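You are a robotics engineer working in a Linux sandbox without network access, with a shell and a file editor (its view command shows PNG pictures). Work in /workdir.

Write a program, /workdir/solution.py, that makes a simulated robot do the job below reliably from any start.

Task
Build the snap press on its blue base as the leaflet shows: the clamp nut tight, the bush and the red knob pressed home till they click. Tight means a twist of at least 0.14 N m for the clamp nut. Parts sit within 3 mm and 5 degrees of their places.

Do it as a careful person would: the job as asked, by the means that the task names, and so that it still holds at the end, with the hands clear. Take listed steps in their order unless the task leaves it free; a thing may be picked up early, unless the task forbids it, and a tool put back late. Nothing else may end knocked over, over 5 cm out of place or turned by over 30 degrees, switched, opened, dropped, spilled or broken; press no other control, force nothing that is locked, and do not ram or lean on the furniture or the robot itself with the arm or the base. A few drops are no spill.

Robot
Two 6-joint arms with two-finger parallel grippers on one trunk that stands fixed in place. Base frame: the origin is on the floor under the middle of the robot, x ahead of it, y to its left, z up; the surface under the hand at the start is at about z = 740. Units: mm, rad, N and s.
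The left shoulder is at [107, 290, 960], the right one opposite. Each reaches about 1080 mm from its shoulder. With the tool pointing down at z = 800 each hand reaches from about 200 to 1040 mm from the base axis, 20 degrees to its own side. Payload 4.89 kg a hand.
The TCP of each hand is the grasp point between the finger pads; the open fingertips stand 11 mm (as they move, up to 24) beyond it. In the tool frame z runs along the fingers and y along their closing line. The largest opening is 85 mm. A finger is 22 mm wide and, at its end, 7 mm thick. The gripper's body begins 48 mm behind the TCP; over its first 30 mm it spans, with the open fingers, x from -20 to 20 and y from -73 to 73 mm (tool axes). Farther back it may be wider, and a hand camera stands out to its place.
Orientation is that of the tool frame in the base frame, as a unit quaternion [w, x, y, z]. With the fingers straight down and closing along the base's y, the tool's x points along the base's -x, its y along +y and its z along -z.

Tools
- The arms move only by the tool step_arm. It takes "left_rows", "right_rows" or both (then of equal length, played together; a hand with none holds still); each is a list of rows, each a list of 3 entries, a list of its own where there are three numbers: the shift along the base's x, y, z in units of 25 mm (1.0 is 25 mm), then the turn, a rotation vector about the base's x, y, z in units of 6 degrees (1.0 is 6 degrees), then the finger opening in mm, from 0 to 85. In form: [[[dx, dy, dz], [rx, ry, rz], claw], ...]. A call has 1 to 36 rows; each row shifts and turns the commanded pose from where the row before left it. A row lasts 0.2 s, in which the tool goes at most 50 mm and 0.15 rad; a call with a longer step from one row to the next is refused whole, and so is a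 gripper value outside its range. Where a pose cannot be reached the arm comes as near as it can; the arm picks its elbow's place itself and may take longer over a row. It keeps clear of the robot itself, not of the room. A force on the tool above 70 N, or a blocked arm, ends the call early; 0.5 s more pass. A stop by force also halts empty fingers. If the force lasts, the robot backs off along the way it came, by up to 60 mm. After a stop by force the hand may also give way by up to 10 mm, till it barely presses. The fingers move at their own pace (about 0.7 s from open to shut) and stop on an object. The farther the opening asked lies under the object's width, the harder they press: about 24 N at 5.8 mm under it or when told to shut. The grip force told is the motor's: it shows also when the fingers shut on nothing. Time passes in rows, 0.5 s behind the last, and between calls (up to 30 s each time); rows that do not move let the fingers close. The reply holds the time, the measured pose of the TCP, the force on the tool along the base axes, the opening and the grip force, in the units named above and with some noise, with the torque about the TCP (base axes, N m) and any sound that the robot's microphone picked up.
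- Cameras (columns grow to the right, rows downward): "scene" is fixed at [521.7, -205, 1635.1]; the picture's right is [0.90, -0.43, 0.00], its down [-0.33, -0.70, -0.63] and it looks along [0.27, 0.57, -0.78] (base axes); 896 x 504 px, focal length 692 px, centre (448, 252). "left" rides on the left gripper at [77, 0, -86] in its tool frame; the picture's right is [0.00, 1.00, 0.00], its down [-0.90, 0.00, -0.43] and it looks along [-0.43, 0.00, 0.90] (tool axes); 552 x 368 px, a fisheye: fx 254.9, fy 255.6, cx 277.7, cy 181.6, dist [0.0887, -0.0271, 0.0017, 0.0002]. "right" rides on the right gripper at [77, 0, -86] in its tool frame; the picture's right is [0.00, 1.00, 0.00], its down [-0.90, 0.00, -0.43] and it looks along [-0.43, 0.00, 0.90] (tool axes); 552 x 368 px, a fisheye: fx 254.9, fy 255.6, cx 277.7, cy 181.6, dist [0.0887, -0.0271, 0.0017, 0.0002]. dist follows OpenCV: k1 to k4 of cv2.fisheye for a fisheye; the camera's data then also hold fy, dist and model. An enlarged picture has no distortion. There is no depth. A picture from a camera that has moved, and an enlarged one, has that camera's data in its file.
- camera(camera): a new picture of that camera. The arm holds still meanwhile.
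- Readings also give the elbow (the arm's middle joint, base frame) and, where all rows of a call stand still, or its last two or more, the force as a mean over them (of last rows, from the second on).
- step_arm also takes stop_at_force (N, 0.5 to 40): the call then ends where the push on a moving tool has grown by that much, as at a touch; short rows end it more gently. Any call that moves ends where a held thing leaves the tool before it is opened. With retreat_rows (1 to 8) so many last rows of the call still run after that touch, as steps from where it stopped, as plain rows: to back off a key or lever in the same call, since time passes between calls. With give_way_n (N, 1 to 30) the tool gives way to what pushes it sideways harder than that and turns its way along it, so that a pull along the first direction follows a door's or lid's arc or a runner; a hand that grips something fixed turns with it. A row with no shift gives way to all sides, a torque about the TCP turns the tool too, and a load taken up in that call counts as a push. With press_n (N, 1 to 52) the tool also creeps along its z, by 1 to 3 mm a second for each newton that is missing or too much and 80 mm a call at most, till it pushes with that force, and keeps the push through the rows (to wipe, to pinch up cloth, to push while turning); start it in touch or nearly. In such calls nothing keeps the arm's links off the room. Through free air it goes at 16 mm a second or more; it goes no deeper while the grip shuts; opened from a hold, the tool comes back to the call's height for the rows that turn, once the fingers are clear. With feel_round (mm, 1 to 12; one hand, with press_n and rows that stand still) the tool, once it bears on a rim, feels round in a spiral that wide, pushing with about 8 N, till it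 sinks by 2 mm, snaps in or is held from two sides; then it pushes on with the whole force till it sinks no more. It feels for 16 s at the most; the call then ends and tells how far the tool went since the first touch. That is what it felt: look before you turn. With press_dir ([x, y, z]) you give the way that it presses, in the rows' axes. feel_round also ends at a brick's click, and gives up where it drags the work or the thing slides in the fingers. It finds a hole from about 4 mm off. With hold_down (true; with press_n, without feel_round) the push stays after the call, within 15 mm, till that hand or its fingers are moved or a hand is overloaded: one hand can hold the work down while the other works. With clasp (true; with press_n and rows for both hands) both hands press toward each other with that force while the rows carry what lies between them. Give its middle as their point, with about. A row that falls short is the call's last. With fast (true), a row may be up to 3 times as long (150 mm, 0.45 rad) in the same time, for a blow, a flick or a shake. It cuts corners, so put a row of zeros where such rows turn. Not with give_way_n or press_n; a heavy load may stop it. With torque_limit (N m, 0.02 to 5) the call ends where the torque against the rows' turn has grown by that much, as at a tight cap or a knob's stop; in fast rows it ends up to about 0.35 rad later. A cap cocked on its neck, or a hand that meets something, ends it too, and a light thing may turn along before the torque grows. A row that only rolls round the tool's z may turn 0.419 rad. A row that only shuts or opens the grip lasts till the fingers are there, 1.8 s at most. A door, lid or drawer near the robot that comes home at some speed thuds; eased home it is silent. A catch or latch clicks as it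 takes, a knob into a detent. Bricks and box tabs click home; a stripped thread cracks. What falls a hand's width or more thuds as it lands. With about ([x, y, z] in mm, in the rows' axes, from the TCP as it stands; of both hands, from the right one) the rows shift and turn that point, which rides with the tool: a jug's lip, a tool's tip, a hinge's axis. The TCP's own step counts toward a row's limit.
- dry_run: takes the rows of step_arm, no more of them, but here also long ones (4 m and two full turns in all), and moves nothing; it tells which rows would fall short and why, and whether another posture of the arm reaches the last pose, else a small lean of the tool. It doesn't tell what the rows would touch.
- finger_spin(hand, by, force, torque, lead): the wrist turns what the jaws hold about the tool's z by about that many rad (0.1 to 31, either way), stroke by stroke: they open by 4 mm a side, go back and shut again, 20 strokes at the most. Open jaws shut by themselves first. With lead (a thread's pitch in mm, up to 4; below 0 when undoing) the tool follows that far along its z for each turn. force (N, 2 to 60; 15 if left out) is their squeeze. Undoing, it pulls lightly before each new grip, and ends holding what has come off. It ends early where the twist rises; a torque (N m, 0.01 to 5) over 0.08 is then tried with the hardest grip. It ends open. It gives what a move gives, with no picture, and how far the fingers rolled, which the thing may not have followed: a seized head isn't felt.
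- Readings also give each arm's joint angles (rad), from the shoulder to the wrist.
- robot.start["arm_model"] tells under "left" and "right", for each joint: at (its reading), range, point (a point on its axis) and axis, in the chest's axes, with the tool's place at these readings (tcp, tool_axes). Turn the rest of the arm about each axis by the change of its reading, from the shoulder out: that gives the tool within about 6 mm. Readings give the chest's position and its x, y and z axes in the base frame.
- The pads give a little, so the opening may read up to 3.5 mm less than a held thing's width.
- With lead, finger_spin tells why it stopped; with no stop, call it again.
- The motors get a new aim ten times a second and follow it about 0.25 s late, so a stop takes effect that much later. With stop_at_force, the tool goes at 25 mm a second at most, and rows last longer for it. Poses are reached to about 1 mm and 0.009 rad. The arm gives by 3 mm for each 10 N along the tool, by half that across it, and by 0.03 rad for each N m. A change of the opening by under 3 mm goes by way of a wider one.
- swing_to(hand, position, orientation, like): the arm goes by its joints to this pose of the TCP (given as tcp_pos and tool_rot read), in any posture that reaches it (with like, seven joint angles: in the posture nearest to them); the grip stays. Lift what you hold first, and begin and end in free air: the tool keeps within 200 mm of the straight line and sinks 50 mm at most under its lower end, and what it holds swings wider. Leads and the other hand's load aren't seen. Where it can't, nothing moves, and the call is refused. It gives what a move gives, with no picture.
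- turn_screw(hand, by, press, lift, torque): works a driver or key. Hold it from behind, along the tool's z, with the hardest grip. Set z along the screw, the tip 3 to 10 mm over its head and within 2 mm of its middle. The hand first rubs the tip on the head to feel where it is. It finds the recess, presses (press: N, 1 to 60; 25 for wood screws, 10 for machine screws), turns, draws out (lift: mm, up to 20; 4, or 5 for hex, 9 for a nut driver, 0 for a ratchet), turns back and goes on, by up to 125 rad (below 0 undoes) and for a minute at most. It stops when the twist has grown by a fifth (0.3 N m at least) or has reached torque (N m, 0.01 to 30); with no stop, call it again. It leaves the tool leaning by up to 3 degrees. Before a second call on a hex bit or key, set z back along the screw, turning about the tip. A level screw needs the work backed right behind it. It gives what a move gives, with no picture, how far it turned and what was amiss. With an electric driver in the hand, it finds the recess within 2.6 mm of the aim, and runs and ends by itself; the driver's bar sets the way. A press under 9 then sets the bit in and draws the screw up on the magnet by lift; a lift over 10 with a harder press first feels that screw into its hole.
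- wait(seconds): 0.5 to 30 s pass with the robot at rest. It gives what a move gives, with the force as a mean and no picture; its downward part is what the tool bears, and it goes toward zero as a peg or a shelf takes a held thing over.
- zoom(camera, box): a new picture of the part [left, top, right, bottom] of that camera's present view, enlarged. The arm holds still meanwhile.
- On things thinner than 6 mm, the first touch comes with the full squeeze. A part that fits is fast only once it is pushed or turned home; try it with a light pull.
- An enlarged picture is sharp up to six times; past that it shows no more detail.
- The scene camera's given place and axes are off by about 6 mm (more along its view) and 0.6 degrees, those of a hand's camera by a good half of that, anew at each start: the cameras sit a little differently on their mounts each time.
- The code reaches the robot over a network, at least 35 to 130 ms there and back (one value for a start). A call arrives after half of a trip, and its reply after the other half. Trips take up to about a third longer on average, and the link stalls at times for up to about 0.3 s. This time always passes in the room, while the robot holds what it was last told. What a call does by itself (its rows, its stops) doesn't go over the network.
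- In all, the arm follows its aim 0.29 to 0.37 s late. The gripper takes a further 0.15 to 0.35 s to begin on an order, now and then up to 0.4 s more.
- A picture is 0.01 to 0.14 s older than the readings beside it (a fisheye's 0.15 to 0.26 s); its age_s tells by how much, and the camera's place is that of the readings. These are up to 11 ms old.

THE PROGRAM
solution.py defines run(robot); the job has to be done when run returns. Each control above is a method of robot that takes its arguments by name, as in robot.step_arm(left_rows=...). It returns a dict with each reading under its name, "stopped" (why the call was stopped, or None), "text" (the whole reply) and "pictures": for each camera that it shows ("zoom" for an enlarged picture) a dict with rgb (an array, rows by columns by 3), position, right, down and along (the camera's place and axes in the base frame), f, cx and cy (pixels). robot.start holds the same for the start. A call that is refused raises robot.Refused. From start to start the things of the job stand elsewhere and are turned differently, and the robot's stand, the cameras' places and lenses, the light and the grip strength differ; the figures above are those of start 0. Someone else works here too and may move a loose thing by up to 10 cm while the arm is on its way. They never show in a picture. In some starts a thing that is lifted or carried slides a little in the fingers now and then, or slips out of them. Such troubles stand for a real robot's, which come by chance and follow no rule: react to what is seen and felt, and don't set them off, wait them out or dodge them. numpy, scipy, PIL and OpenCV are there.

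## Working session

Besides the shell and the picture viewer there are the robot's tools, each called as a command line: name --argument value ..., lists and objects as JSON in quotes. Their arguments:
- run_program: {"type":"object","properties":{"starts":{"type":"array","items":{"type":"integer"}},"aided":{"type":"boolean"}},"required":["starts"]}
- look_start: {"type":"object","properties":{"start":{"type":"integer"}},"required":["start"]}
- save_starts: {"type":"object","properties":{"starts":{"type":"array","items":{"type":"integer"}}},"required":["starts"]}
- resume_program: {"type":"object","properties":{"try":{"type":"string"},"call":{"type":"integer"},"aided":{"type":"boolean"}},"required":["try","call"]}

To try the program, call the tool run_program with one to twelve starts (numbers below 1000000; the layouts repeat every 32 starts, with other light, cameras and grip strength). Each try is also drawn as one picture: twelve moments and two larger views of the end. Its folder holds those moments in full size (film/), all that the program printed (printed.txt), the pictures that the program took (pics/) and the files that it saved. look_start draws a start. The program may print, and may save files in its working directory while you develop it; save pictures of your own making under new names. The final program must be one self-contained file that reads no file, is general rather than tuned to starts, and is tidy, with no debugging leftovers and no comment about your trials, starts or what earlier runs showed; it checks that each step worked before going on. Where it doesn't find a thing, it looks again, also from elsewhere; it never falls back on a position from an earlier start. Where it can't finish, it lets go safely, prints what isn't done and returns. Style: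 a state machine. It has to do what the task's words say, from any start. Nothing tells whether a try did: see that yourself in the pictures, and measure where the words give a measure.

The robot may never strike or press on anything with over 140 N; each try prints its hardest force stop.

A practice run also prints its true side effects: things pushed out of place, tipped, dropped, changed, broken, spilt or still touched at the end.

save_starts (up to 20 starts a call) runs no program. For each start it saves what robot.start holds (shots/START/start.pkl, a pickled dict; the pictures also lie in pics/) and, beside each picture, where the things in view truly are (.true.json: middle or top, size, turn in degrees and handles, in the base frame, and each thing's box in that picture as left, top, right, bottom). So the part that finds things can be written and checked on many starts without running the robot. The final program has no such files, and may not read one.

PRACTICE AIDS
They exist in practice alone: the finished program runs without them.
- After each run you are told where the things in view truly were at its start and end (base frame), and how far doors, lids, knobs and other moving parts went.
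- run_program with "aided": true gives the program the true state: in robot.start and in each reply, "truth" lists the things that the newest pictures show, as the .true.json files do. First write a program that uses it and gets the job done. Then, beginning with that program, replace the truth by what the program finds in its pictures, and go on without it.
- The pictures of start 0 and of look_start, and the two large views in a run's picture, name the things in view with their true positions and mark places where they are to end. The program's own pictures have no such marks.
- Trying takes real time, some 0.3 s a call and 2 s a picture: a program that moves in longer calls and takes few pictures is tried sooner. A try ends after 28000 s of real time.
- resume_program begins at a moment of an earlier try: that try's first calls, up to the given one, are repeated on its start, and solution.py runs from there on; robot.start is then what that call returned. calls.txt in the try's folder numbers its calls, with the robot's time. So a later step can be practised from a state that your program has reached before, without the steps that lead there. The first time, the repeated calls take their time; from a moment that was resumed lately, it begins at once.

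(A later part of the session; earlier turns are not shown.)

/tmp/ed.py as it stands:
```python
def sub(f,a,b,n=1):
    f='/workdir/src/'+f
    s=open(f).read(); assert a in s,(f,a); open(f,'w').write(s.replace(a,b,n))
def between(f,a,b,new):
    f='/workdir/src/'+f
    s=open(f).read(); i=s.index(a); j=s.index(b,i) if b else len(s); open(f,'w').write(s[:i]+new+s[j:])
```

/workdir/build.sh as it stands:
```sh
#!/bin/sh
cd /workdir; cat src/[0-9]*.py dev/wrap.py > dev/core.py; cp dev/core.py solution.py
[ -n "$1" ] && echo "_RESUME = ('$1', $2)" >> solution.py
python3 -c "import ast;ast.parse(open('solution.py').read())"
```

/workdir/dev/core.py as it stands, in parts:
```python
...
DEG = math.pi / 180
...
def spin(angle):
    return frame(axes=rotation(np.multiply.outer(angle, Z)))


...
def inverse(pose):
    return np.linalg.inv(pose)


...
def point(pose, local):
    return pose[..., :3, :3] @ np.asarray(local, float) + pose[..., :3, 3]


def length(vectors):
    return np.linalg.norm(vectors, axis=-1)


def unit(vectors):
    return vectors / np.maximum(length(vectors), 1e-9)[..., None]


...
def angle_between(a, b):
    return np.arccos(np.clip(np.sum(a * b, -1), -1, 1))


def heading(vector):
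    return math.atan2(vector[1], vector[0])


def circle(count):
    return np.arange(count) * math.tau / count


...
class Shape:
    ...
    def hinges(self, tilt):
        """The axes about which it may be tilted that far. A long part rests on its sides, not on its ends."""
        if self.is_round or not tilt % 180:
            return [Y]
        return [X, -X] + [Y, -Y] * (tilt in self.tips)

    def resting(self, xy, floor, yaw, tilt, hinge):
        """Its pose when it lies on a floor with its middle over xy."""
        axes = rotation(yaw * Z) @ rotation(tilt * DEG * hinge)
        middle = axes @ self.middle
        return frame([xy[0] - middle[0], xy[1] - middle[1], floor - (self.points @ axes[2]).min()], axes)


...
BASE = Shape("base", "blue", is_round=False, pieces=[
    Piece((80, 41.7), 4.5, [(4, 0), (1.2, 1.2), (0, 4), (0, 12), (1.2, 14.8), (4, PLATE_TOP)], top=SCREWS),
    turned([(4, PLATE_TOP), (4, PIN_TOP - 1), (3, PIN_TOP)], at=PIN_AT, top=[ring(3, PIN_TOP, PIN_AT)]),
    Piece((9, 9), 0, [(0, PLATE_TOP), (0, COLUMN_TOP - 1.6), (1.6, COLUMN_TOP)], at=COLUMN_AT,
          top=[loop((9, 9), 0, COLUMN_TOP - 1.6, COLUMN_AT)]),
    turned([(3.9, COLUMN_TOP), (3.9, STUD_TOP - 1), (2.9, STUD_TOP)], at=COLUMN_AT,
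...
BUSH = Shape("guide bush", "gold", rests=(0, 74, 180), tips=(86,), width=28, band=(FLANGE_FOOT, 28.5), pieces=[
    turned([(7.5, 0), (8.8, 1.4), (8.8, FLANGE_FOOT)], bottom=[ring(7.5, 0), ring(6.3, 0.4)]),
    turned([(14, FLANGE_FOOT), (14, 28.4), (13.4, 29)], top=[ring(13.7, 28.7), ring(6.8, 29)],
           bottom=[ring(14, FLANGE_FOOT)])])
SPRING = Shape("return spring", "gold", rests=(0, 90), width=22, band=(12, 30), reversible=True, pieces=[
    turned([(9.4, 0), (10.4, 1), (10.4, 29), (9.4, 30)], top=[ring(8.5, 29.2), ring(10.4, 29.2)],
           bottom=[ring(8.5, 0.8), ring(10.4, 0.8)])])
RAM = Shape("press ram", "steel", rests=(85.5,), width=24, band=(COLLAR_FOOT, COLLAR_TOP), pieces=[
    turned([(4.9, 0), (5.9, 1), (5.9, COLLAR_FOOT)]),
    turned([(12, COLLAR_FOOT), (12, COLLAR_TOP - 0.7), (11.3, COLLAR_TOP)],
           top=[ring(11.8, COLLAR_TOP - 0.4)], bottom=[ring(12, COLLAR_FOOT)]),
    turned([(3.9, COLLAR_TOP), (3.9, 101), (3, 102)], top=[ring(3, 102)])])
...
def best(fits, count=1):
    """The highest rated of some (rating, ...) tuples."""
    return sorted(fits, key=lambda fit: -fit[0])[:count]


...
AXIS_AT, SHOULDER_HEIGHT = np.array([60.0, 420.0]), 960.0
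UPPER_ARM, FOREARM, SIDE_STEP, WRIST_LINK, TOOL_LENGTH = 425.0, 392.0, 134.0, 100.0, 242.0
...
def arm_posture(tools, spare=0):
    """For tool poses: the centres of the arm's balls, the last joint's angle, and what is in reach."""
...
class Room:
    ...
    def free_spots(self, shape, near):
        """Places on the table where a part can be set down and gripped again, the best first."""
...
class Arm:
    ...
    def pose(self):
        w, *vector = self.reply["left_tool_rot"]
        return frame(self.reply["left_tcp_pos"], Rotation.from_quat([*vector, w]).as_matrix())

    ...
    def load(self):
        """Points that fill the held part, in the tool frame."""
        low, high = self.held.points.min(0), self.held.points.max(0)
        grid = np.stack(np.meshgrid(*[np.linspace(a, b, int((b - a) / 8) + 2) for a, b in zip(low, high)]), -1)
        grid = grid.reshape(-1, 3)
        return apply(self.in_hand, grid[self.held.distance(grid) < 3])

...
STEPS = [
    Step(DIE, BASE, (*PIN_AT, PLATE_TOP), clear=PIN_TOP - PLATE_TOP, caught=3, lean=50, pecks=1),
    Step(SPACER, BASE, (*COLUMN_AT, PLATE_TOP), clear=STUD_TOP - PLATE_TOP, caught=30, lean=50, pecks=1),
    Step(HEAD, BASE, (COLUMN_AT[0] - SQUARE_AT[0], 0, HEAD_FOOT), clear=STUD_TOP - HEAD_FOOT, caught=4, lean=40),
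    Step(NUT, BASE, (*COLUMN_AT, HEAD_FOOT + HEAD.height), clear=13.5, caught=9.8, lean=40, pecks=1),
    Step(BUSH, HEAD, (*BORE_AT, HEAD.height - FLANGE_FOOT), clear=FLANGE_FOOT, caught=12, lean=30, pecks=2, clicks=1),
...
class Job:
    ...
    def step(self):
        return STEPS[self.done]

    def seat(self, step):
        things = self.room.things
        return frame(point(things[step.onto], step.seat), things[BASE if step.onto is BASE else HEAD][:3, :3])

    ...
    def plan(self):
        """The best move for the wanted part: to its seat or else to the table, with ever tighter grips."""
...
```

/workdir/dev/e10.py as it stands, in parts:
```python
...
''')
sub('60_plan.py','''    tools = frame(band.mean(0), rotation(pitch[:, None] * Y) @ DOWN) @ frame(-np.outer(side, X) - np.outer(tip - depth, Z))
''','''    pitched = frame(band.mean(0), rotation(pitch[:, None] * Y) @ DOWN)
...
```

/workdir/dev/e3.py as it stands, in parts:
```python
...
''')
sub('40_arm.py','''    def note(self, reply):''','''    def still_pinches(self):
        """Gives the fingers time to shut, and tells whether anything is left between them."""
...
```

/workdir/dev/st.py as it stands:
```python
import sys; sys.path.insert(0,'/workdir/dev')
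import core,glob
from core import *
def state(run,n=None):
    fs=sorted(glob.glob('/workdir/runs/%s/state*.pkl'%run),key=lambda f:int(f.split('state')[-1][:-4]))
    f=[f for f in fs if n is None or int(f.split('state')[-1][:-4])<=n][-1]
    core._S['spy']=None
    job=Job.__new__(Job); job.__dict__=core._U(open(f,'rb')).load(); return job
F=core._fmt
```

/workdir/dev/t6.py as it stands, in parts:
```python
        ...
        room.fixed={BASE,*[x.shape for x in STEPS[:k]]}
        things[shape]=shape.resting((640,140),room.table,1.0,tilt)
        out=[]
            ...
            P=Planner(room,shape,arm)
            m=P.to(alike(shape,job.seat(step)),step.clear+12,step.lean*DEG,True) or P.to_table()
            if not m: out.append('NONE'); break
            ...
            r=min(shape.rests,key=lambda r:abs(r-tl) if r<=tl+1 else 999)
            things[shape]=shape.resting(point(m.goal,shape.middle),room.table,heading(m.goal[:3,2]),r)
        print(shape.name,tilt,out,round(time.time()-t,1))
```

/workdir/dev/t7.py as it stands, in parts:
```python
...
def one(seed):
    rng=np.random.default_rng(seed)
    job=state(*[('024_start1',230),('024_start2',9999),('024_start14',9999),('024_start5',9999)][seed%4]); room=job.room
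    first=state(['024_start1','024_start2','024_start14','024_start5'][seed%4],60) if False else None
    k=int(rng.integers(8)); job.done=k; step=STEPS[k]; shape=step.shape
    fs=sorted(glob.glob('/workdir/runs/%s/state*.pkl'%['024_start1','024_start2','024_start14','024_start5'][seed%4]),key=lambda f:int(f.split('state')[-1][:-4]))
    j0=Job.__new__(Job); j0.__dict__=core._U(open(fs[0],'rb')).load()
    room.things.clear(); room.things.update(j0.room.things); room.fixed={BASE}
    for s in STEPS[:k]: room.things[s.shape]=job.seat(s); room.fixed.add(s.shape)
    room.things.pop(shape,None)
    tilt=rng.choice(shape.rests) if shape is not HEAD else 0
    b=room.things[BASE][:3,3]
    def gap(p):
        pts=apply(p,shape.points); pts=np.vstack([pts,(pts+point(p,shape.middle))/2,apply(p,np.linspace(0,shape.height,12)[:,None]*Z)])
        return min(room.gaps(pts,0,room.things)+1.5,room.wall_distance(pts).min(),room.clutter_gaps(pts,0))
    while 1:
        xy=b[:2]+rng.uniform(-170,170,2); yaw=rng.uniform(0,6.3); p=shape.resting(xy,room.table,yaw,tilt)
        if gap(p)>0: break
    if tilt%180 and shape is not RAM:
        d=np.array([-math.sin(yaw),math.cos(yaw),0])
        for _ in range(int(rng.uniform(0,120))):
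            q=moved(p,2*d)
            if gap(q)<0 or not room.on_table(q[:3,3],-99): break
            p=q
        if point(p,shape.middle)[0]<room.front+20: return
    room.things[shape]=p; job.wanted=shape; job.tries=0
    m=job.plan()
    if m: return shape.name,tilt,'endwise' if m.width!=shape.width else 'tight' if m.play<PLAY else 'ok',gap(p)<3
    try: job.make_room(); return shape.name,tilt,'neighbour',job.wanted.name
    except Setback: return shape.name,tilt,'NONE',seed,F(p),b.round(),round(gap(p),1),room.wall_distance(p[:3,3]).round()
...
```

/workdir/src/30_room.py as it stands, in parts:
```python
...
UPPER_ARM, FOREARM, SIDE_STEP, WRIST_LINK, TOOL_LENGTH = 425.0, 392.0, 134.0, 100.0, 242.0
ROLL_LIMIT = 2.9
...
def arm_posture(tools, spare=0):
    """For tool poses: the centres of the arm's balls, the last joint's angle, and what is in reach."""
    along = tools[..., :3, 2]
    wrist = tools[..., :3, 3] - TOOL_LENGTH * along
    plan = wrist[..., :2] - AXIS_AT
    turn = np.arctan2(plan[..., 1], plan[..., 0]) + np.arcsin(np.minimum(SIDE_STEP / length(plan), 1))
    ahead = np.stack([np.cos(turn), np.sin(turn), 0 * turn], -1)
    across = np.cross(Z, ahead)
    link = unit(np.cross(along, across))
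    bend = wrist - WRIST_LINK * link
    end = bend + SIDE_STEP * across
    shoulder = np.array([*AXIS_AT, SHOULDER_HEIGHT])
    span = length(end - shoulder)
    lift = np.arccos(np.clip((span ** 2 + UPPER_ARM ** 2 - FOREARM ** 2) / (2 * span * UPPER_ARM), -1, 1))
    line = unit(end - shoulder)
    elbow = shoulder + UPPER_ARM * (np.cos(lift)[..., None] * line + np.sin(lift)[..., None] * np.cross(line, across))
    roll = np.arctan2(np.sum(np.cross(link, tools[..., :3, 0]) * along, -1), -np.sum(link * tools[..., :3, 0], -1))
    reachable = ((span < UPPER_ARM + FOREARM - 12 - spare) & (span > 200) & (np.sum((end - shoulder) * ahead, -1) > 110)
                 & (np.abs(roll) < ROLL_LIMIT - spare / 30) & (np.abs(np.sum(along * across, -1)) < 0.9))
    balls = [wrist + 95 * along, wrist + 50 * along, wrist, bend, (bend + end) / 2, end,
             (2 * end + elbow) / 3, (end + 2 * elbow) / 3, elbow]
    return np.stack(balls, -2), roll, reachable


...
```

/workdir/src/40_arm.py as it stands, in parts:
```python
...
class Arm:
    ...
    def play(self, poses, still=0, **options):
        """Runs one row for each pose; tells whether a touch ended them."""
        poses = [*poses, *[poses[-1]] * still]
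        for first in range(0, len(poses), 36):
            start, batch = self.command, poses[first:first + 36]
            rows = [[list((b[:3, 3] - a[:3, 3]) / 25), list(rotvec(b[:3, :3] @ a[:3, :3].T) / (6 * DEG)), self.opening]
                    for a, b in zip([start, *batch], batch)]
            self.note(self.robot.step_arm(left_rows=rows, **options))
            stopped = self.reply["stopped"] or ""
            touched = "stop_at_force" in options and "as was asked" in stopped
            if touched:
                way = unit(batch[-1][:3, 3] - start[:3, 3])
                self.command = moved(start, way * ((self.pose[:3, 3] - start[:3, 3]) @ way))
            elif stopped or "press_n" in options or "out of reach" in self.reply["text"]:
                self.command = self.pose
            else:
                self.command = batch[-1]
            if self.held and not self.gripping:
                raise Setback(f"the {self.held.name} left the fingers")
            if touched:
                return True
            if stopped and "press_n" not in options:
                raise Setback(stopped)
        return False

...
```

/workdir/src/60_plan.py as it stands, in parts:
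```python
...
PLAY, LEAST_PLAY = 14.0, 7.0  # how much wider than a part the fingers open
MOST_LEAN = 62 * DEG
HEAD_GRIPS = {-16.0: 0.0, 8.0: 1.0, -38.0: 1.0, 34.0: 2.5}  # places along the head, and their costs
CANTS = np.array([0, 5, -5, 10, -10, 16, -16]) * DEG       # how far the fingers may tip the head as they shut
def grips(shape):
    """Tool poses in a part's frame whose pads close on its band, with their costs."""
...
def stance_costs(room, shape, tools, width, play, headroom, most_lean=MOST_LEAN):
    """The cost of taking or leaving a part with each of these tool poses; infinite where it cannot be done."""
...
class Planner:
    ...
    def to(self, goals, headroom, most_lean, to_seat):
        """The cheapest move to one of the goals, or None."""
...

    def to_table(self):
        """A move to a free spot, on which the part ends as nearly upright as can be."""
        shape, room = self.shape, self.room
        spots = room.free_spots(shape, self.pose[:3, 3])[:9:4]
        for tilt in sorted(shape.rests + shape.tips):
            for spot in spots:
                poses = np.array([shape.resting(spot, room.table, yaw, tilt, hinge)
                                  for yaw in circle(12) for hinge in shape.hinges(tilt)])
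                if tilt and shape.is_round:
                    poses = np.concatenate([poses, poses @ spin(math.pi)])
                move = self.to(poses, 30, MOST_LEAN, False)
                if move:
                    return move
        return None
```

run_program --starts '[0]' --aided true

```text
start 0: the program ran to its end; ended at 43 s after 702 calls; force stops 0; side effects: none; picture: runs/036_start0/film.png
truly, at the start (base frame, mm): lower die middle [730.0, 384.0, 748.0], turned -28.0 degrees; column spacer middle [912.0, 224.0, 763.0], turned -171.0 degrees; press head middle [957.0, 95.0, 753.0], turned -86.0 degrees; return spring middle [810.0, 91.0, 755.0], turned -15.0 degrees; press ram middle [807.0, 522.0, 795.0], turned -119.0 degrees; clamp nut middle [680.0, 203.0, 748.0], turned -131.0 degrees; guide bush middle [851.0, 209.0, 754.0], turned -54.0 degrees; palm knob middle [612.0, 199.0, 755.0], turned 105.0 degrees; form slice middle [718.0, -53.0, 750.0], turned -97.0 degrees; form neck middle [772.0, 32.0, 759.0], turned -90.0 degrees; form slice middle [717.0, -173.0, 750.0], turned -91.0 degrees; form slice middle [822.0, -53.0, 750.0], turned -90.0 degrees
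truly, at the end (base frame, mm): lower die middle [730.0, 384.0, 748.0], turned -28.0 degrees; column spacer middle [912.0, 224.0, 763.0], turned -171.0 degrees; press head middle [957.0, 95.0, 753.0], turned -86.0 degrees; return spring middle [810.0, 91.0, 755.0], turned -15.0 degrees; press ram middle [807.0, 522.0, 795.0], turned -119.0 degrees; clamp nut middle [680.0, 203.0, 748.0], turned -131.0 degrees; guide bush middle [851.0, 209.0, 754.0], turned -54.0 degrees; palm knob middle [612.0, 199.0, 755.0], turned 105.0 degrees; form neck middle [772.0, 32.0, 759.0], turned -90.0 degrees; ram block middle [828.0, 510.0, 757.0], turned -29.0 degrees; neck disc middle [882.0, 32.0, 744.0], turned -90.0 degrees; form slice middle [718.0, -53.0, 750.0], turned -97.0 degrees; form slice middle [822.0, -53.0, 750.0], turned -90.0 degrees; snap press leaflet middle [1095.0, 320.0, 873.0], turned -91.0 degrees
': [718.0, -53.0, 750.0], 'size': [84.0, 54.0, 20.0], 'yaw': -97.0, 'tilt': 0, 'foot_top_z': [740.0, 760.0]}, {'name': 'form slice', 'centre': [822.0, -53.0, 750.0], 'size': [75.0, 56.0, 20.0], 'yaw': -90.0, 'tilt': 0, 'foot_top_z': [740.0, 760.0]}, {'name': 'snap press leaflet', 'centre': [1095.0, 320.0, 873.0], 'size': [420.0, 193.0, 265.0], 'yaw': -91.0, 'tilt': 0, 'foot_top_z': [740.0, 1005.0]}], 'pictures': {}}
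{'stopped': None, 'text': 'every row is in reach', 'every row is in reach': '', 'truth': [{'name': 'lower die', 'centre': [730.0, 384.0, 748.0], 'size': [20.0, 20.0, 16.0], 'yaw': -28.0, 'tilt': 0, 'foot_top_z': [740.0, 756.0]}, {'name': 'column spacer', 'centre': [912.0, 224.0, 763.0], 'size': [35.0, 35.0, 46.0], 'yaw': -171.0, 'tilt': 0, 'foot_top_z': [740.0, 786.0]}, {'name': 'press head', 'centre': [957.0, 95.0, 753.0], 'size': [123.0, 38.0, 26.0], 'yaw': -86.0, 'tilt': 0, 'foot_top_z': [740.0, 766.0]}, {'name': 'return spring', 'centre': [810.0, 91.0, 755.0], 'size': [22.0, 22.0, 30.0], 'yaw': -15.0, 'tilt': 0, 'foot_top_z': [740.0, 770.0]}, {'name': 'press ram', 'centre': [807.0, 522.0, 795.0], 'size': [24.0, 24.0, 102.0], 'yaw': -119.0, 'tilt': 0, 'foot_top_z': [744.0, 846.0]}, {'name': 'clamp nut', 'centre': [680.0, 203.0, 748.0], 'size': [34.0, 34.0, 16.0], 'yaw': -131.0, 'tilt': 0, 'foot_top_z': [740.0, 756.0]}, {'name': 'guide bush', 'centre': [851.0, 209.0, 754.0], 'size': [28.0, 28.0, 29.0], 'yaw': -54.0, 'tilt': 0, 'foot_top_z': [740.0, 769.0]}, {'name': 'palm knob', 'centre': [612.0, 199.0, 755.0], 'size': [44.0, 44.0, 29.0], 'yaw': 105.0, 'tilt': 0, 'foot_top_z': [740.0, 769.0]}, {'name': 'form neck', 'centre': [772.0, 32.0, 759.0], 'size': [28.0, 28.0, 38.0], 'yaw': -90.0, 'tilt': 0, 'foot_top_z': [740.0, 778.0]}, {'name': 'ram block', 'centre': [828.0, 510.0, 757.0], 'size': [100.0, 60.0, 34.0], 'yaw': -29.0, 'tilt': 0, 'foot_top_z': [740.0, 774.0]}, {'name': 'neck disc', 'centre': [882.0, 32.0, 744.0], 'size': [27.0, 27.0, 8.0], 'yaw': -90.0, 'tilt': 0, 'foot_top_z': [740.0, 748.0]}, {'name': 'form slice', 'centre': [718.0, -53.0, 750.0], 'size': [84.0, 54.0, 20.0], 'yaw': -97.0, 'tilt': 0, 'foot_top_z': [740.0, 760.0]}, {'name': 'form slice', 'centre':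 [822.0, -53.0, 750.0], 'size': [75.0, 56.0, 20.0], 'yaw': -90.0, 'tilt': 0, 'foot_top_z': [740.0, 760.0]}, {'name': 'snap press leaflet', 'centre': [1095.0, 320.0, 873.0], 'size': [420.0, 193.0, 265.0], 'yaw': -91.0, 'tilt': 0, 'foot_top_z': [740.0, 1005.0]}], 'pictures': {}}
```

```bash
cd /workdir; ./build.sh; cat > dev/t22.py <<'EOF'
from st import *
import pickle,re
from collections import Counter
out=pickle.load(open('/workdir/runs/036_start0/dry.pkl','rb'))
def q(T):
    along=T[:3,2]; wrist=T[:3,3]-TOOL_LENGTH*along; plan=wrist[:2]-AXIS_AT
    turn=np.arctan2(plan[1],plan[0])+np.arcsin(min(SIDE_STEP/length(plan),1))
    ahead=np.array([np.cos(turn),np.sin(turn),0]); across=np.cross(Z,ahead)
    b,roll,ok=arm_posture(T)
    fore=unit(b[5]-b[8]); link=unit(b[2]-b[3])
    return along@across, float(roll), math.atan2(np.cross(fore,link)@across,fore@link), length(b[5]-np.array([*AXIS_AT,960]))
print(Counter(re.sub(r'[\d.]+','#',t)[:150] for _,_,t in out).most_common(20))
for T,P,t in out:
    if 'every row' not in t:
        rows=[int(x) for x in re.findall(r'row (\d+)',t)]
        print(np.array(q(P[min(rows)-1])),np.array(q(T)),F(T),t[:170].replace('\n',' '))
EOF
cd dev; python3 t22.py | cut -c1-260 | head -70
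```

```text
[('every row is in reach', 697), ("left hand would fall short: row # (row #: the arm would meet the robot's body; short by # mm and # rad; no clear posture reaches the last pose from he", 2), ("left hand would fall short: row #, # (row #: the arm would meet th
[  0.84   0.68  -0.78 694.21] [  0.88   0.68  -0.84 704.43] <890.5 295.4 912.7 t117.3 y-165> left hand would fall short: row 11, 12 (row 11: the arm would meet the robot's body; short by 5.0 mm and 0.035 rad; no clear posture reaches the last pose from here; i
[  0.86  -2.38  -0.82 594.32] [  0.86  -2.38  -0.82 594.32] <760.4 297.1 929.8 t120.7 y14> left hand would fall short: row 12 (row 12: the arm would meet the robot's body; short by 5.0 mm and 0.14 rad; no clear posture reaches the last pose from here; it does 
[  0.85   1.05  -0.97 545.59] [  0.85   1.05  -0.97 545.59] <673.2 147.8 947.0 t121.1 y-153> left hand would fall short: row 12 (row 12: the arm would meet the robot's body; short by 3.0 mm and 0.035 rad; no clear posture reaches the last pose from here; it do
```

```bash
cd /workdir/dev; cat >> t22.py <<'EOF'
print('----')
A=np.array([[*q(T),'every row' not in t] for T,P,t in out])
B=A[A[:,0]>0.74]; print(B[np.argsort(-B[:,0])][:60])
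print('min',A[np.argsort(A[:,0])][:5])
rows=pickle.load(open('/tmp/poses.pkl','rb'))
for r in rows:
    if r[4] and 'body' in r[4] or r[5] or 'joint 3' in r[4]: print(r[0],r[1],np.array(q(r[2])),r[3],r[4][:60])
EOF
python3 t22.py | cut -c1-200 | sed -n '/----/,$p'
```

```text
----
[[  0.88   0.68  -0.84 704.43   1.  ]
 [  0.87   2.79  -0.55 405.09   0.  ]
 [  0.87   2.17  -0.61 448.75   0.  ]
 [  0.86  -1.29  -0.88 403.3    0.  ]
 [  0.86  -2.38  -0.82 594.32   1.  ]
 [  0.85  -0.97  -0.17 632.57   0.  ]
 [  0.85  -2.76  -0.09 642.26   0.  ]
 [  0.85   0.61  -1.35 579.12   0.  ]
 [  0.85   1.05  -0.97 545.59   1.  ]
 [  0.83  -1.03  -0.54 472.95   0.  ]
 [  0.83   2.01  -1.55 381.91   0.  ]
 [  0.83  -0.27  -0.65 707.91   0.  ]
 [  0.83   1.54  -0.63 706.65   0.  ]
 [  0.83   1.97  -1.57 292.41   0.  ]
 [  0.83  -0.12  -1.3  496.09   0.  ]
 [  0.83  -1.71  -1.26 415.11   0.  ]
 [  0.82  -1.73  -0.76 520.18   0.  ]
 [  0.82  -0.84  -0.82 640.04   0.  ]
 [  0.82  -2.51  -0.34 531.31   0.  ]
 [  0.82  -0.59  -1.45 662.38   0.  ]
 [  0.81  -0.32  -0.99 566.08   0.  ]
 [  0.81  -1.68  -0.77 632.27   0.  ]
 [  0.81  -1.47  -1.02 722.43   0.  ]
 [  0.81   1.42  -1.63 406.25   0.  ]
 [  0.81  -0.51  -0.42 640.63   0.  ]
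 [  0.81   0.52   0.17 764.55   0.  ]
 [  0.8   -0.22  -1.93 289.64   0.  ]
 [  0.8   -2.55  -1.77 364.55   0.  ]
 [  0.79   0.41  -0.4  612.19   0.  ]
 [  0.79   1.49  -1.06 520.53   0.  ]
 [  0.79  -0.59   0.   733.76   0.  ]
 [  0.79  -0.09  -1.33 357.31   0.  ]
 [  0.79  -0.59  -0.87 373.17   0.  ]
 [  0.79  -1.49  -1.01 468.42   0.  ]
 [  0.78  -0.71  -0.09 607.42   0.  ]
 [  0.78  -1.42  -2.11 371.7    0.  ]
 [  0.78   1.63   0.3  792.7    0.  ]
 [  0.77  -1.64   0.3  788.17   0.  ]
 [  0.77  -2.34  -0.87 693.52   0.  ]
 [  0.77  -1.55  -0.23 625.67   0.  ]
 [  0.77   0.31  -1.32 397.93   0.  ]
 [  0.77  -0.47  -1.53 601.65   0.  ]
 [  0.77  -2.52   0.34 757.09   0.  ]
 [  0.76  -2.05  -1.85 398.53   0.  ]
 [  0.76   1.03  -1.43 613.32   0.  ]
 [  0.76  -1.99  -0.8  497.39   0.  ]
 [  0.75   1.79   0.04 662.76   0.  ]
 [  0.75  -0.35  -2.17 403.01   0.  ]
 [  0.75  -0.5   -0.37 676.52   0.  ]
 [  0.75  -0.51  -0.53 475.17   0.  ]
 [  0.74   0.38  -0.96 421.44   0.  ]
 [  0.74   1.85  -0.12 571.98   0.  ]
 [  0.74  -2.16  -1.36 378.6    0.  ]
 [  0.74  -0.65  -2.03 338.12   0.  ]]
min [[ -0.9   -2.49  -1.3  376.79   0.  ]
 [ -0.89  -0.97  -0.74 420.52   0.  ]
 [ -0.89   1.82  -0.93 659.11   0.  ]
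 [ -0.88   0.09  -0.57 675.     0.  ]
 [ -0.87   1.99  -0.83 363.3    0.  ]]
035_start64 254 [  0.85  -1.71  -0.77 704.07] [0.428, 1.117, 0.0, 1.065, 2.34, 2.58, -1.714] row 28: the arm would meet the robot's body; short by 4.0 mm
035_start64 257 [  0.85  -1.72  -0.77 703.92] [0.428, 1.117, 0.0, 1.065, 2.34, 2.58, -1.712] row 1: the arm would meet the robot's body; short by 2.0 mm 
035_start64 266 [  0.98  -1.06  -0.55 782.99] [0.377, 1.473, 0.0, 0.579, 2.122, 2.962, -1.061] 
035_start64 279 [  0.94  -0.22   0.31 816.59] [0.346, 1.548, 0.0, 0.054, 1.255, 2.787, -0.222] row 7: joint 3 at its end (1 is at the shoulder); short by 3
035_start64 328 [  0.83  -1.85  -0.64 792.37] [0.325, 1.4, 0.0, 0.496, 2.218, 2.552, -1.852] row 1: the arm would meet the robot's body; short by 5.0 mm 
035_start64 331 [  0.83  -1.85  -0.64 792.41] [0.325, 1.4, 0.0, 0.496, 2.218, 2.552, -1.852] row 1: the arm would meet the robot's body; short by 2.0 mm 
```

```bash
cd /workdir; cat dev/ed.py; sed -i 's/shape.resting((640,140),room.table,1.0,tilt)/shape.resting((640,140),room.table,1.0,tilt,shape.hinges(tilt)[0])/; s/heading(m.goal\[:3,2\]),r)/heading(m.goal[:3,2]),r,shape.hinges(r)[0])/; s/step.clear+12/step.clear+HOVER/' dev/t6.py; sed -i 's/shape.resting(xy,room.table,yaw,tilt)/shape.resting(xy,room.table,yaw,tilt,shape.hinges(tilt)[0])/' dev/t7.py; cd dev; nproc; time python3 t6.py | cut -c1-200; time python3 t7.py 200 | cut -c1-150
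```

```text
def sub(f,a,b,n=1):
    f='/workdir/src/'+f
    s=open(f).read(); assert a in s,(f,a); open(f,'w').write(s.replace(a,b,n))
def between(f,a,b,new):
    f='/workdir/src/'+f
    s=open(f).read(); i=s.index(a); j=s.index(b,i) if b else len(s); open(f,'w').write(s[:i]+new+s[j:])
2
lower die 0 ['pick 0 place 0 -> SEAT'] 3.3
lower die 90 ['pick 30 place 60 -> 0', 'pick 0 place 0 -> SEAT'] 3.5
lower die 180 ['pick 60 place 30 -> 90', 'pick 50 place 40 -> SEAT'] 2.1
column spacer 0 ['pick 0 place 0 -> SEAT'] 7.4
column spacer 90 ['pick 40 place 50 -> SEAT'] 2.9
press head 0 ['pick 0 place 0 -> SEAT'] 1.5
press head 90 ['NONE'] 0.0
press head 180 ['pick 60 place 62 -> 58', 'pick 0 place 0 -> SEAT'] 1.7
clamp nut 0 ['pick 0 place 0 -> SEAT'] 4.1
clamp nut 90 ['pick 52 place 40 -> SEAT'] 0.9
clamp nut 180 ['pick 50 place 40 -> 90', 'pick 50 place 40 -> SEAT'] 1.9
guide bush 0 ['pick 0 place 1 -> SEAT'] 5.3
guide bush 74 ['pick 27 place 50 -> 0', 'pick 0 place 1 -> SEAT'] 6.3
guide bush 180 ['pick 60 place 34 -> 86', 'pick 44 place 29 -> SEAT'] 1.3
return spring 0 ['pick 0 place 1 -> SEAT'] 7.4
return spring 90 ['pick 40 place 49 -> SEAT'] 1.4
press ram 85.5 ['pick 38 place 49 -> SEAT'] 0.8
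palm knob 0 ['pick 0 place 1 -> SEAT'] 5.9
palm knob 47 ['pick 17 place 29 -> SEAT'] 2.7
palm knob 90 ['pick 56 place 39 -> SEAT'] 1.8
palm knob 180 ['pick 50 place 40 -> 90', 'pick 50 place 39 -> SEAT'] 6.1
Counter({'ok': 182, 'NONE': 7, 'endwise': 6, 'neighbour': 3, 'tight': 2})
('return spring', np.int64(90), 'NONE', 4, '<605.4 573.6 751.0 t90.0 y29>', array([677., 307., 741.]), np.float64(-11.4), np.float64(23.0))
('lower die', np.int64(90), 'neighbour', 'palm knob')
('lower die', np.int64(90), 'neighbour', 'column spacer')
('lower die', np.int64(90), 'NONE', 69, '<781.9 449.6 750.9 t90.0 y-163>', array([777., 357., 741.]), np.float64(-8.3), np.float64(139.0))
('lower die', np.int64(90), 'NONE', 81, '<734.3 444.3 750.9 t90.0 y-140>', array([777., 357., 741.]), np.float64(-8.3), np.float64(177.0))
('press ram', np.float64(85.5), 'NONE', 96, '<828.5 395.8 746.5 t85.5 y84>', array([677., 307., 741.]), np.float64(-6.9), np.float64(19.0))
('guide bush', np.int64(74), 'NONE', 129, '<782.3 638.3 748.9 t74.0 y-38>', array([777., 357., 741.]), np.float64(-9.8), np.float64(7.0))
('clamp nut', np.int64(90), 'neighbour', 'palm knob')
('return spring', np.int64(90), 'NONE', 181, '<934.2 390.0 751.3 t90.0 y-83>', array([777., 357., 741.]), np.float64(-11.4), np.float64(14.0))
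('lower die', np.int64(90), 'NONE', 186, '<826.4 423.8 750.6 t90.0 y-100>', array([677., 307., 741.]), np.float64(-8.3), np.float64(10.0))
real	1m9.499s
user	1m8.006s
sys	0m5.355s

real	5m2.994s
user	8m23.976s
sys	0m35.541s
```

```bash
cd /workdir; cat > dev/t23.py <<'EOF'
from st import *
import time,copy
from multiprocessing import Pool
core.trace=lambda *a:None
def one(arg):
    k,tilt,xy,yaw=arg
    job=state('024_start1',230); room=job.room; arm=job.arm
    base=dict(room.things); step=STEPS[k]; shape=step.shape
    room.things={s:p for s,p in base.items() if s not in [x.shape for x in STEPS[k:]]}
    things=room.things
    if k>4: things[BUSH]=job.seat(STEPS[4])
    if k>5: things[SPRING]=job.seat(STEPS[5])
    if k>6: things[RAM]=job.seat(STEPS[6])
    room.fixed={BASE,*[x.shape for x in STEPS[:k]]}; job.done=k; job.wanted=shape
    things[shape]=shape.resting(xy,room.table,yaw,tilt,shape.hinges(tilt)[0])
    out=[]
    for _ in range(4):
        m=job.plan()
        if not m: out.append('NONE'); break
        out.append('%.0f/%.0f>%s'%(angle_between(m.tool[:3,2],-Z)/DEG,angle_between((m.goal@inverse(m.in_hand))[:3,2],-Z)/DEG,'SEAT' if m.to_seat else '%.0f'%(angle_between(m.goal[:3,2],Z)/DEG)))
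        if m.to_seat: break
        tl=angle_between(m.goal[:3,2],Z)/DEG
        r=max(r for r in shape.rests if r<=tl+1)
        things[shape]=shape.resting(point(m.goal,shape.middle),room.table,heading(m.goal[:3,2]),r,shape.hinges(r)[0])
    return shape.name.split()[-1],tilt,xy,yaw,out
if __name__=='__main__':
    args=[(k,t,xy,yaw) for k,s in enumerate(STEPS) for t in s.shape.rests if t for xy,yaw in (((640,140),1.0),((860,150),-1.0),((900,200),2.6),((560,250),-2.2))]
    last=None
    for r in Pool(2).imap(one,args):
        if r[:2]!=last: print('\n',*r[:2],end=': ')
        last=r[:2]; print(' '.join(r[4]),end=' | ')
EOF
cd dev; python3 t23.py > /tmp/before.txt; python3 - <<'EOF'
from ed import *
sub('30_room.py','''    reachable = ((span < UPPER_ARM + FOREARM - 12 - spare) & (span > 200) & (np.sum((end - shoulder) * ahead, -1) > 110)
                 & (np.abs(roll) < ROLL_LIMIT - spare / 30) & (np.abs(np.sum(along * across, -1)) < 0.9))
''','''    fold = np.sum(along * across, -1)  # toward 1, the hand is folded back onto the forearm
    reachable = ((span < UPPER_ARM + FOREARM - 12 - spare) & (span > 200) & (np.sum((end - shoulder) * ahead, -1) > 110)
                 & (np.abs(roll) < ROLL_LIMIT - spare / 30) & (fold > -0.9) & (fold < 0.78 - spare / 150))
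''')
sub('40_arm.py','''            stopped = self.reply["stopped"] or ""
''','''            stopped = self.reply["stopped"] or "the arm falls short" * ("out of reach" in self.reply["text"])
''')
sub('40_arm.py','''            elif stopped or "press_n" in options or "out of reach" in self.reply["text"]:''','''            elif stopped or "press_n" in options:''')
EOF
cd ..; ./build.sh; cd dev; python3 t23.py > /tmp/after.txt; cat /tmp/before.txt; echo; cat /tmp/after.txt
```

```text
 die 90: 30/60>0 0/0>SEAT | NONE | NONE | 50/40>SEAT | 
 die 180: 60/30>90 50/40>SEAT | NONE | NONE | 60/30>90 0/0>90 0/0>90 0/0>90 | 
 spacer 90: 40/50>SEAT | NONE | NONE | 50/40>SEAT | 
 head 90: 0/46>44 0/0>SEAT | NONE | NONE | 0/46>44 0/0>SEAT | 
 head 180: 60/62>58 0/0>SEAT | NONE | NONE | 60/62>58 0/0>SEAT | 
 nut 90: 52/40>SEAT | NONE | NONE | 50/40>SEAT | 
 nut 180: 50/40>90 50/40>SEAT | NONE | NONE | 50/40>90 50/40>SEAT | 
 bush 74: 27/50>0 0/1>SEAT | NONE | NONE | 44/30>SEAT | 
 bush 180: 60/34>86 44/29>SEAT | NONE | NONE | 60/34>86 27/50>0 0/1>SEAT | 
 spring 90: 40/49>SEAT | NONE | NONE | 50/39>SEAT | 
 ram 85.5: 38/49>SEAT | NONE | NONE | 45/39>SEAT | 
 knob 47: 17/29>SEAT | NONE | NONE | 27/20>SEAT | 
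 knob 90: 56/39>SEAT | NONE | NONE | 50/39>SEAT | 
 knob 180: 50/40>90 50/39>SEAT | NONE | NONE | 50/40>90 50/39>SEAT | 

 die 90: 30/60>0 0/0>SEAT | NONE | NONE | 30/60>0 0/0>SEAT | 
 die 180: 60/30>90 50/40>SEAT | NONE | NONE | 60/30>90 0/0>90 0/0>90 0/0>90 | 
 spacer 90: 40/50>SEAT | NONE | NONE | 40/50>SEAT | 
 head 90: 0/46>44 0/0>SEAT | NONE | NONE | 0/46>44 0/0>SEAT | 
 head 180: 0/0>180 60/62>58 0/0>SEAT | NONE | NONE | 0/0>180 0/0>180 0/0>180 0/0>180 | 
 nut 90: 52/40>SEAT | NONE | NONE | 52/40>SEAT | 
 nut 180: 50/40>90 50/40>SEAT | NONE | NONE | 50/40>90 50/40>SEAT | 
 bush 74: 27/50>0 0/1>SEAT | NONE | NONE | 44/30>SEAT | 
 bush 180: 60/34>86 44/29>SEAT | NONE | NONE | 60/34>86 27/50>0 0/1>SEAT | 
 spring 90: 40/49>SEAT | NONE | NONE | 40/49>SEAT | 
 ram 85.5: 38/49>SEAT | NONE | NONE | 45/39>SEAT | 
 knob 47: 17/29>SEAT | NONE | NONE | 27/20>SEAT | 
 knob 90: 56/39>SEAT | NONE | NONE | 52/39>SEAT | 
 knob 180: 50/40>90 50/39>SEAT | NONE | NONE | 50/40>90 50/39>SEAT | 
```

```bash
cd /workdir/dev; python3 - <<'EOF'
from ed import *
between('60_plan.py','    def to_table(self):','','''    def table_poses(self):
        """Groups of poses on free spots, the most upright first. One that lies is best righted along the arm."""
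        shape, room = self.shape, self.room
        spots = room.free_spots(shape, self.pose[:3, 3])[:9:4]
        for tilt in sorted(shape.rests + shape.tips):
            for turns in [ALONG_THE_ARM] * (tilt > 60) + [circle(12)]:
                for spot in spots:
                    poses = np.array([shape.resting(spot, room.table, yaw, tilt, hinge)
                                      for yaw in heading(AXIS_AT - spot) + turns for hinge in shape.hinges(tilt)])
                    yield np.concatenate([poses, poses @ spin(math.pi)]) if tilt and shape.is_round else poses

    def to_table(self):
        """A move to a free spot, on which the part ends as nearly upright as can be, or None."""
        moves = (self.to(poses, 30, MOST_LEAN, False) for poses in self.table_poses())
        return next(filter(None, moves), None)


''')
sub('60_plan.py','''HEAD_GRIPS = {''','''ALONG_THE_ARM = np.array([-0.15, 0.2, 0.55])  # headings, counted from the one toward the shoulder
HEAD_GRIPS = {''')
EOF
cd ..; ./build.sh; cd dev; sed -i 's/((860,150),-1.0),((900,200),2.6)/((780,150),-1.0),((800,420),2.6),((600,480),-0.5)/' t23.py; sed -i 's/    things=room.things$/    things=room.things; room.clutter=room.clutter[room.clutter[:,1]<60]; things.pop(BLOCK,None)/' t23.py; time python3 t23.py
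```

```text
 die 90: 30/60>0 0/0>SEAT | 30/60>0 0/0>SEAT | 10/10>90 30/60>0 0/0>SEAT | 50/40>SEAT | 30/60>0 0/0>SEAT | 
 die 180: 60/30>90 50/40>SEAT | 60/30>90 0/0>90 0/0>90 0/0>90 | 10/10>180 60/30>90 0/0>90 30/60>0 | 60/30>90 0/0>90 30/60>0 0/0>SEAT | 60/30>90 0/0>90 50/40>SEAT | 
 spacer 90: 40/50>SEAT | 40/50>SEAT | 33/60>0 0/0>SEAT | 50/40>SEAT | 40/50>SEAT | 
 head 90: 0/46>44 0/0>SEAT | 0/46>44 0/0>SEAT | 5/46>44 0/0>SEAT | 16/46>44 0/0>SEAT | 0/46>44 0/0>SEAT | 
 head 180: 0/0>180 60/62>58 0/0>SEAT | 0/0>180 60/62>58 0/0>SEAT | 10/10>180 61/62>58 0/0>SEAT | 60/62>58 0/0>SEAT | 0/0>180 61/62>58 0/0>SEAT | 
 nut 90: 52/40>SEAT | 42/50>0 0/0>SEAT | 10/10>90 50/40>SEAT | 50/40>SEAT | 52/40>SEAT | 
 nut 180: 50/40>90 50/40>SEAT | 50/40>90 50/40>SEAT | 40/50>90 0/0>90 42/50>0 0/0>SEAT | 50/40>90 0/0>90 0/0>90 0/0>90 | 50/40>90 50/40>SEAT | 
 bush 74: 27/50>0 0/1>SEAT | 34/40>0 0/1>SEAT | 20/60>0 0/1>SEAT | 44/29>SEAT | 44/30>SEAT | 
 bush 180: 60/34>86 44/29>SEAT | 60/34>86 34/40>0 0/1>SEAT | 10/10>180 0/0>180 0/0>180 0/0>180 | 60/34>86 27/50>0 0/1>SEAT | 60/34>86 34/40>0 0/1>SEAT | 
 spring 90: 40/49>SEAT | 42/49>SEAT | 10/10>90 40/49>SEAT | 50/39>SEAT | 40/49>SEAT | 
 ram 85.5: 38/49>SEAT | 26/59>SEAT | 16/5>86 26/59>SEAT | 36/49>SEAT | 45/39>SEAT | 
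 knob 47: 17/29>SEAT | 27/19>SEAT | 12/39>SEAT | 28/19>SEAT | 27/20>SEAT | 
 knob 90: 56/39>SEAT | 42/50>0 0/1>SEAT | 18/33>47 7/39>SEAT | 50/39>SEAT | 52/39>SEAT | 
 knob 180: 50/40>90 50/39>SEAT | 50/40>90 50/39>SEAT | 40/50>90 10/33>47 19/29>SEAT | 50/40>90 20/23>47 17/30>SEAT | 50/40>90 50/39>SEAT | 
real	1m35.532s
user	2m43.222s
sys	0m11.672s
```

```bash
cd /workdir/dev; python3 - <<'EOF'
from ed import *
between('60_plan.py','    def table_poses(self):','    def to_table(self):','''    def left_to_turn(self, poses):
        """For poses in which the part lies: how far from upright a vertical tool would hold it, if next taken best."""
        tools = grips(self.shape)[0]
        tools = np.concatenate([tools, tools @ spin(math.pi)])
        costs = stance_costs(self.room, self.shape, poses[:, None] @ tools, self.shape.width, PLAY, 45)
        return np.where(np.isfinite(costs), angle_between(tools[:, :3, 2], -Z), math.pi).min(1)

    def table_poses(self):
        """Groups of poses on free spots: the most upright first, and of lying ones those best righted later."""
        shape, room = self.shape, self.room
        spots = room.free_spots(shape, self.pose[:3, 3])[:13:4]
        for tilt in sorted(shape.rests + shape.tips) if spots else ():
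            groups = np.array([[shape.resting(spot, room.table, yaw, tilt, hinge)
                                for yaw in circle(12) for hinge in shape.hinges(tilt)] for spot in spots])
            if tilt > 60:
                poses = np.concatenate(groups)
                rank = np.round(self.left_to_turn(poses) / (10 * DEG))
                groups = [poses[rank == level] for level in np.unique(rank)]
            for poses in groups:
                yield np.concatenate([poses, poses @ spin(math.pi)]) if tilt and shape.is_round else poses

''')
sub('60_plan.py','''ALONG_THE_ARM = np.array([-0.15, 0.2, 0.55])  # headings, counted from the one toward the shoulder
''','')
EOF
cd ..; ./build.sh; cd dev;  time python3 t23.py
```

```text
 die 90: 30/60>0 0/0>SEAT | 30/60>0 0/0>SEAT | 10/10>90 50/40>SEAT | 50/40>SEAT | 30/60>0 0/0>SEAT | 
 die 180: 60/30>90 50/40>SEAT | 60/30>90 50/40>SEAT | 10/10>180 60/30>90 50/40>SEAT | 60/30>90 50/40>SEAT | 60/30>90 50/40>SEAT | 
 spacer 90: 40/50>SEAT | 40/50>SEAT | 33/60>0 0/0>SEAT | 50/40>SEAT | 40/50>SEAT | 
 head 90: 0/46>44 0/0>SEAT | 0/46>44 0/0>SEAT | 5/46>44 0/0>SEAT | 16/46>44 0/0>SEAT | 0/46>44 0/0>SEAT | 
 head 180: 0/0>180 60/62>58 0/0>SEAT | 0/0>180 60/62>58 0/0>SEAT | 10/10>180 60/62>58 0/0>SEAT | 60/62>58 0/0>SEAT | 0/0>180 60/62>58 0/0>SEAT | 
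 nut 90: 52/40>SEAT | 42/50>0 0/0>SEAT | 10/10>90 50/40>SEAT | 50/40>SEAT | 52/40>SEAT | 
 nut 180: 50/40>90 50/40>SEAT | 50/40>90 50/40>SEAT | 50/40>90 50/40>SEAT | 60/30>90 52/40>SEAT | 50/40>90 50/40>SEAT | 
 bush 74: 27/50>0 0/1>SEAT | 34/40>0 0/1>SEAT | 31/60>0 0/1>SEAT | 44/29>SEAT | 44/30>SEAT | 
 bush 180: 60/34>86 44/29>SEAT | 60/34>86 44/29>SEAT | 10/10>180 60/34>86 44/29>SEAT | 60/34>86 34/40>0 0/1>SEAT | 60/34>86 44/29>SEAT | 
 spring 90: 40/49>SEAT | 42/49>SEAT | 10/10>90 40/49>SEAT | 50/39>SEAT | 40/49>SEAT | 
 ram 85.5: 38/49>SEAT | 26/59>SEAT | 16/5>86 45/39>SEAT | 36/49>SEAT | 45/39>SEAT | 
 knob 47: 17/29>SEAT | 27/19>SEAT | 12/39>SEAT | 28/19>SEAT | 27/20>SEAT | 
 knob 90: 56/39>SEAT | 42/50>0 0/1>SEAT | 18/33>47 7/39>SEAT | 50/39>SEAT | 52/39>SEAT | 
 knob 180: 50/40>90 52/39>SEAT | 50/40>90 50/39>SEAT | 40/50>90 52/39>SEAT | 60/30>90 52/39>SEAT | 50/40>90 50/39>SEAT | 
real	5m46.186s
user	8m38.400s
sys	1m24.344s
```

```bash
cd /workdir/dev; python3 - <<'EOF'
from ed import *
between('60_plan.py','    def left_to_turn(self, poses):','    def table_poses(self):','''    def steepest_grip(self, poses, tilt):
        """For poses in which the part lies: the least angle to its axis of a tool that can take it there."""
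        tools = grips(self.shape)[0]
        tools = np.concatenate([tools, tools @ spin(math.pi)])
        angles = np.round(angle_between(tools[:, :3, 2], -Z) / DEG)
        steep = angles < tilt - 30
        costs = stance_costs(self.room, self.shape, poses[:, None] @ tools[steep], self.shape.width, PLAY, 45)
        return np.where(np.isfinite(costs), angles[steep], tilt).min(1)

''')
sub('60_plan.py','''                rank = np.round(self.left_to_turn(poses) / (10 * DEG))
                groups = [poses[rank == level] for level in np.unique(rank)]
''','''                angles = self.steepest_grip(poses, tilt)
                groups = [poses[angles == angle] for angle in np.unique(angles)]
''')
EOF
cd ..; ./build.sh; cd dev;  time python3 t23.py
```

```text
 die 90: 30/60>0 0/0>SEAT | 30/60>0 0/0>SEAT | 10/10>90 50/40>SEAT | 50/40>SEAT | 30/60>0 0/0>SEAT | 
 die 180: 60/30>90 50/40>SEAT | 60/30>90 50/40>SEAT | 10/10>180 60/30>90 50/40>SEAT | 60/30>90 50/40>SEAT | 60/30>90 50/40>SEAT | 
 spacer 90: 40/50>SEAT | 40/50>SEAT | 33/60>0 0/0>SEAT | 50/40>SEAT | 40/50>SEAT | 
 head 90: 0/46>44 0/0>SEAT | 0/46>44 0/0>SEAT | 5/46>44 0/0>SEAT | 16/46>44 0/0>SEAT | 0/46>44 0/0>SEAT | 
 head 180: 0/0>180 60/62>58 0/0>SEAT | 0/0>180 60/62>58 0/0>SEAT | 10/10>180 60/62>58 0/0>SEAT | 60/62>58 0/0>SEAT | 0/0>180 60/62>58 0/0>SEAT | 
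 nut 90: 52/40>SEAT | 42/50>0 0/0>SEAT | 10/10>90 50/40>SEAT | 50/40>SEAT | 52/40>SEAT | 
 nut 180: 50/40>90 50/40>SEAT | 50/40>90 50/40>SEAT | 50/40>90 50/40>SEAT | 60/30>90 52/40>SEAT | 50/40>90 50/40>SEAT | 
 bush 74: 27/50>0 0/1>SEAT | 34/40>0 0/1>SEAT | 31/60>0 0/1>SEAT | 44/29>SEAT | 44/30>SEAT | 
 bush 180: 60/34>86 44/29>SEAT | 60/34>86 44/29>SEAT | 10/10>180 60/34>86 44/29>SEAT | 60/34>86 34/40>0 0/1>SEAT | 60/34>86 44/29>SEAT | 
 spring 90: 40/49>SEAT | 42/49>SEAT | 10/10>90 40/49>SEAT | 50/39>SEAT | 40/49>SEAT | 
 ram 85.5: 38/49>SEAT | 26/59>SEAT | 16/5>86 45/39>SEAT | 36/49>SEAT | 45/39>SEAT | 
 knob 47: 17/29>SEAT | 27/19>SEAT | 12/39>SEAT | 28/19>SEAT | 27/20>SEAT | 
 knob 90: 56/39>SEAT | 42/50>0 0/1>SEAT | 18/33>47 7/39>SEAT | 50/39>SEAT | 52/39>SEAT | 
 knob 180: 50/40>90 52/39>SEAT | 50/40>90 50/39>SEAT | 40/50>90 52/39>SEAT | 60/30>90 52/39>SEAT | 50/40>90 50/39>SEAT | 
real	2m32.723s
user	3m54.646s
sys	0m17.486s
```

```bash
cd /workdir; ls runs/035_start64/state*.pkl | tr '\n' ' '; ./build.sh 035_start64 253
```

```text
runs/035_start64/state103.pkl runs/035_start64/state106.pkl runs/035_start64/state134.pkl runs/035_start64/state157.pkl runs/035_start64/state184.pkl runs/035_start64/state233.pkl runs/035_start64/state250.pkl runs/035_start64/state253.pkl runs/035_start64/state262.pkl runs/035_start64/state274.pkl runs/035_start64/state281.pkl runs/035_start64/state302.pkl runs/035_start64/state306.pkl runs/035_start64/state323.pkl runs/035_start64/state326.pkl runs/035_start64/state351.pkl runs/035_start64/state373.pkl runs/035_start64/state418.pkl runs/035_start64/state442.pkl runs/035_start64/state448.pkl runs/035_start64/state485.pkl runs/035_start64/state49.pkl runs/035_start64/state515.pkl runs/035_start64/state544.pkl runs/035_start64/state78.pkl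 
```

resume_program --try "035_start64" --call 253 --aided true

```text
start 64: the program ran to its end; ended at 1214 s after 301 calls; force stops 0; side effects: none; picture: runs/037_start64/film.png
truly, at the start (base frame, mm): lower die middle [730.0, 384.0, 748.0], turned -28.0 degrees; column spacer middle [912.0, 224.0, 763.0], turned -171.0 degrees; press head middle [957.0, 95.0, 753.0], turned -86.0 degrees; return spring middle [810.0, 91.0, 755.0], turned -15.0 degrees; press ram middle [807.0, 522.0, 795.0], turned -119.0 degrees; clamp nut middle [680.0, 203.0, 748.0], turned -131.0 degrees; guide bush middle [851.0, 209.0, 754.0], turned -54.0 degrees; palm knob middle [612.0, 199.0, 755.0], turned 105.0 degrees; ram block middle [828.0, 510.0, 757.0], turned -29.0 degrees
truly, at the end (base frame, mm): lower die middle [827.0, 347.0, 764.0], turned -28.0 degrees; column spacer middle [827.0, 262.0, 779.0], turned -169.0 degrees; press head middle [827.0, 305.0, 814.0], turned -90.0 degrees; return spring middle [825.0, 347.0, 851.0], turned 75.0 degrees; press ram middle [826.0, 348.0, 839.0], turned -165.0 degrees; clamp nut middle [827.0, 262.0, 836.0], turned -134.0 degrees; guide bush middle [827.0, 347.0, 821.0], turned -135.0 degrees; palm knob middle [826.0, 349.0, 891.0], turned 166.0 degrees; form neck middle [772.0, 32.0, 759.0], turned -90.0 degrees; ram block middle [828.0, 510.0, 757.0], turned -29.0 degrees
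setback: the guide bush left the fingers
setback: the guide bush left the fingers
setback: the guide bush does not go in
the press is built
real 821 cpu 113
```

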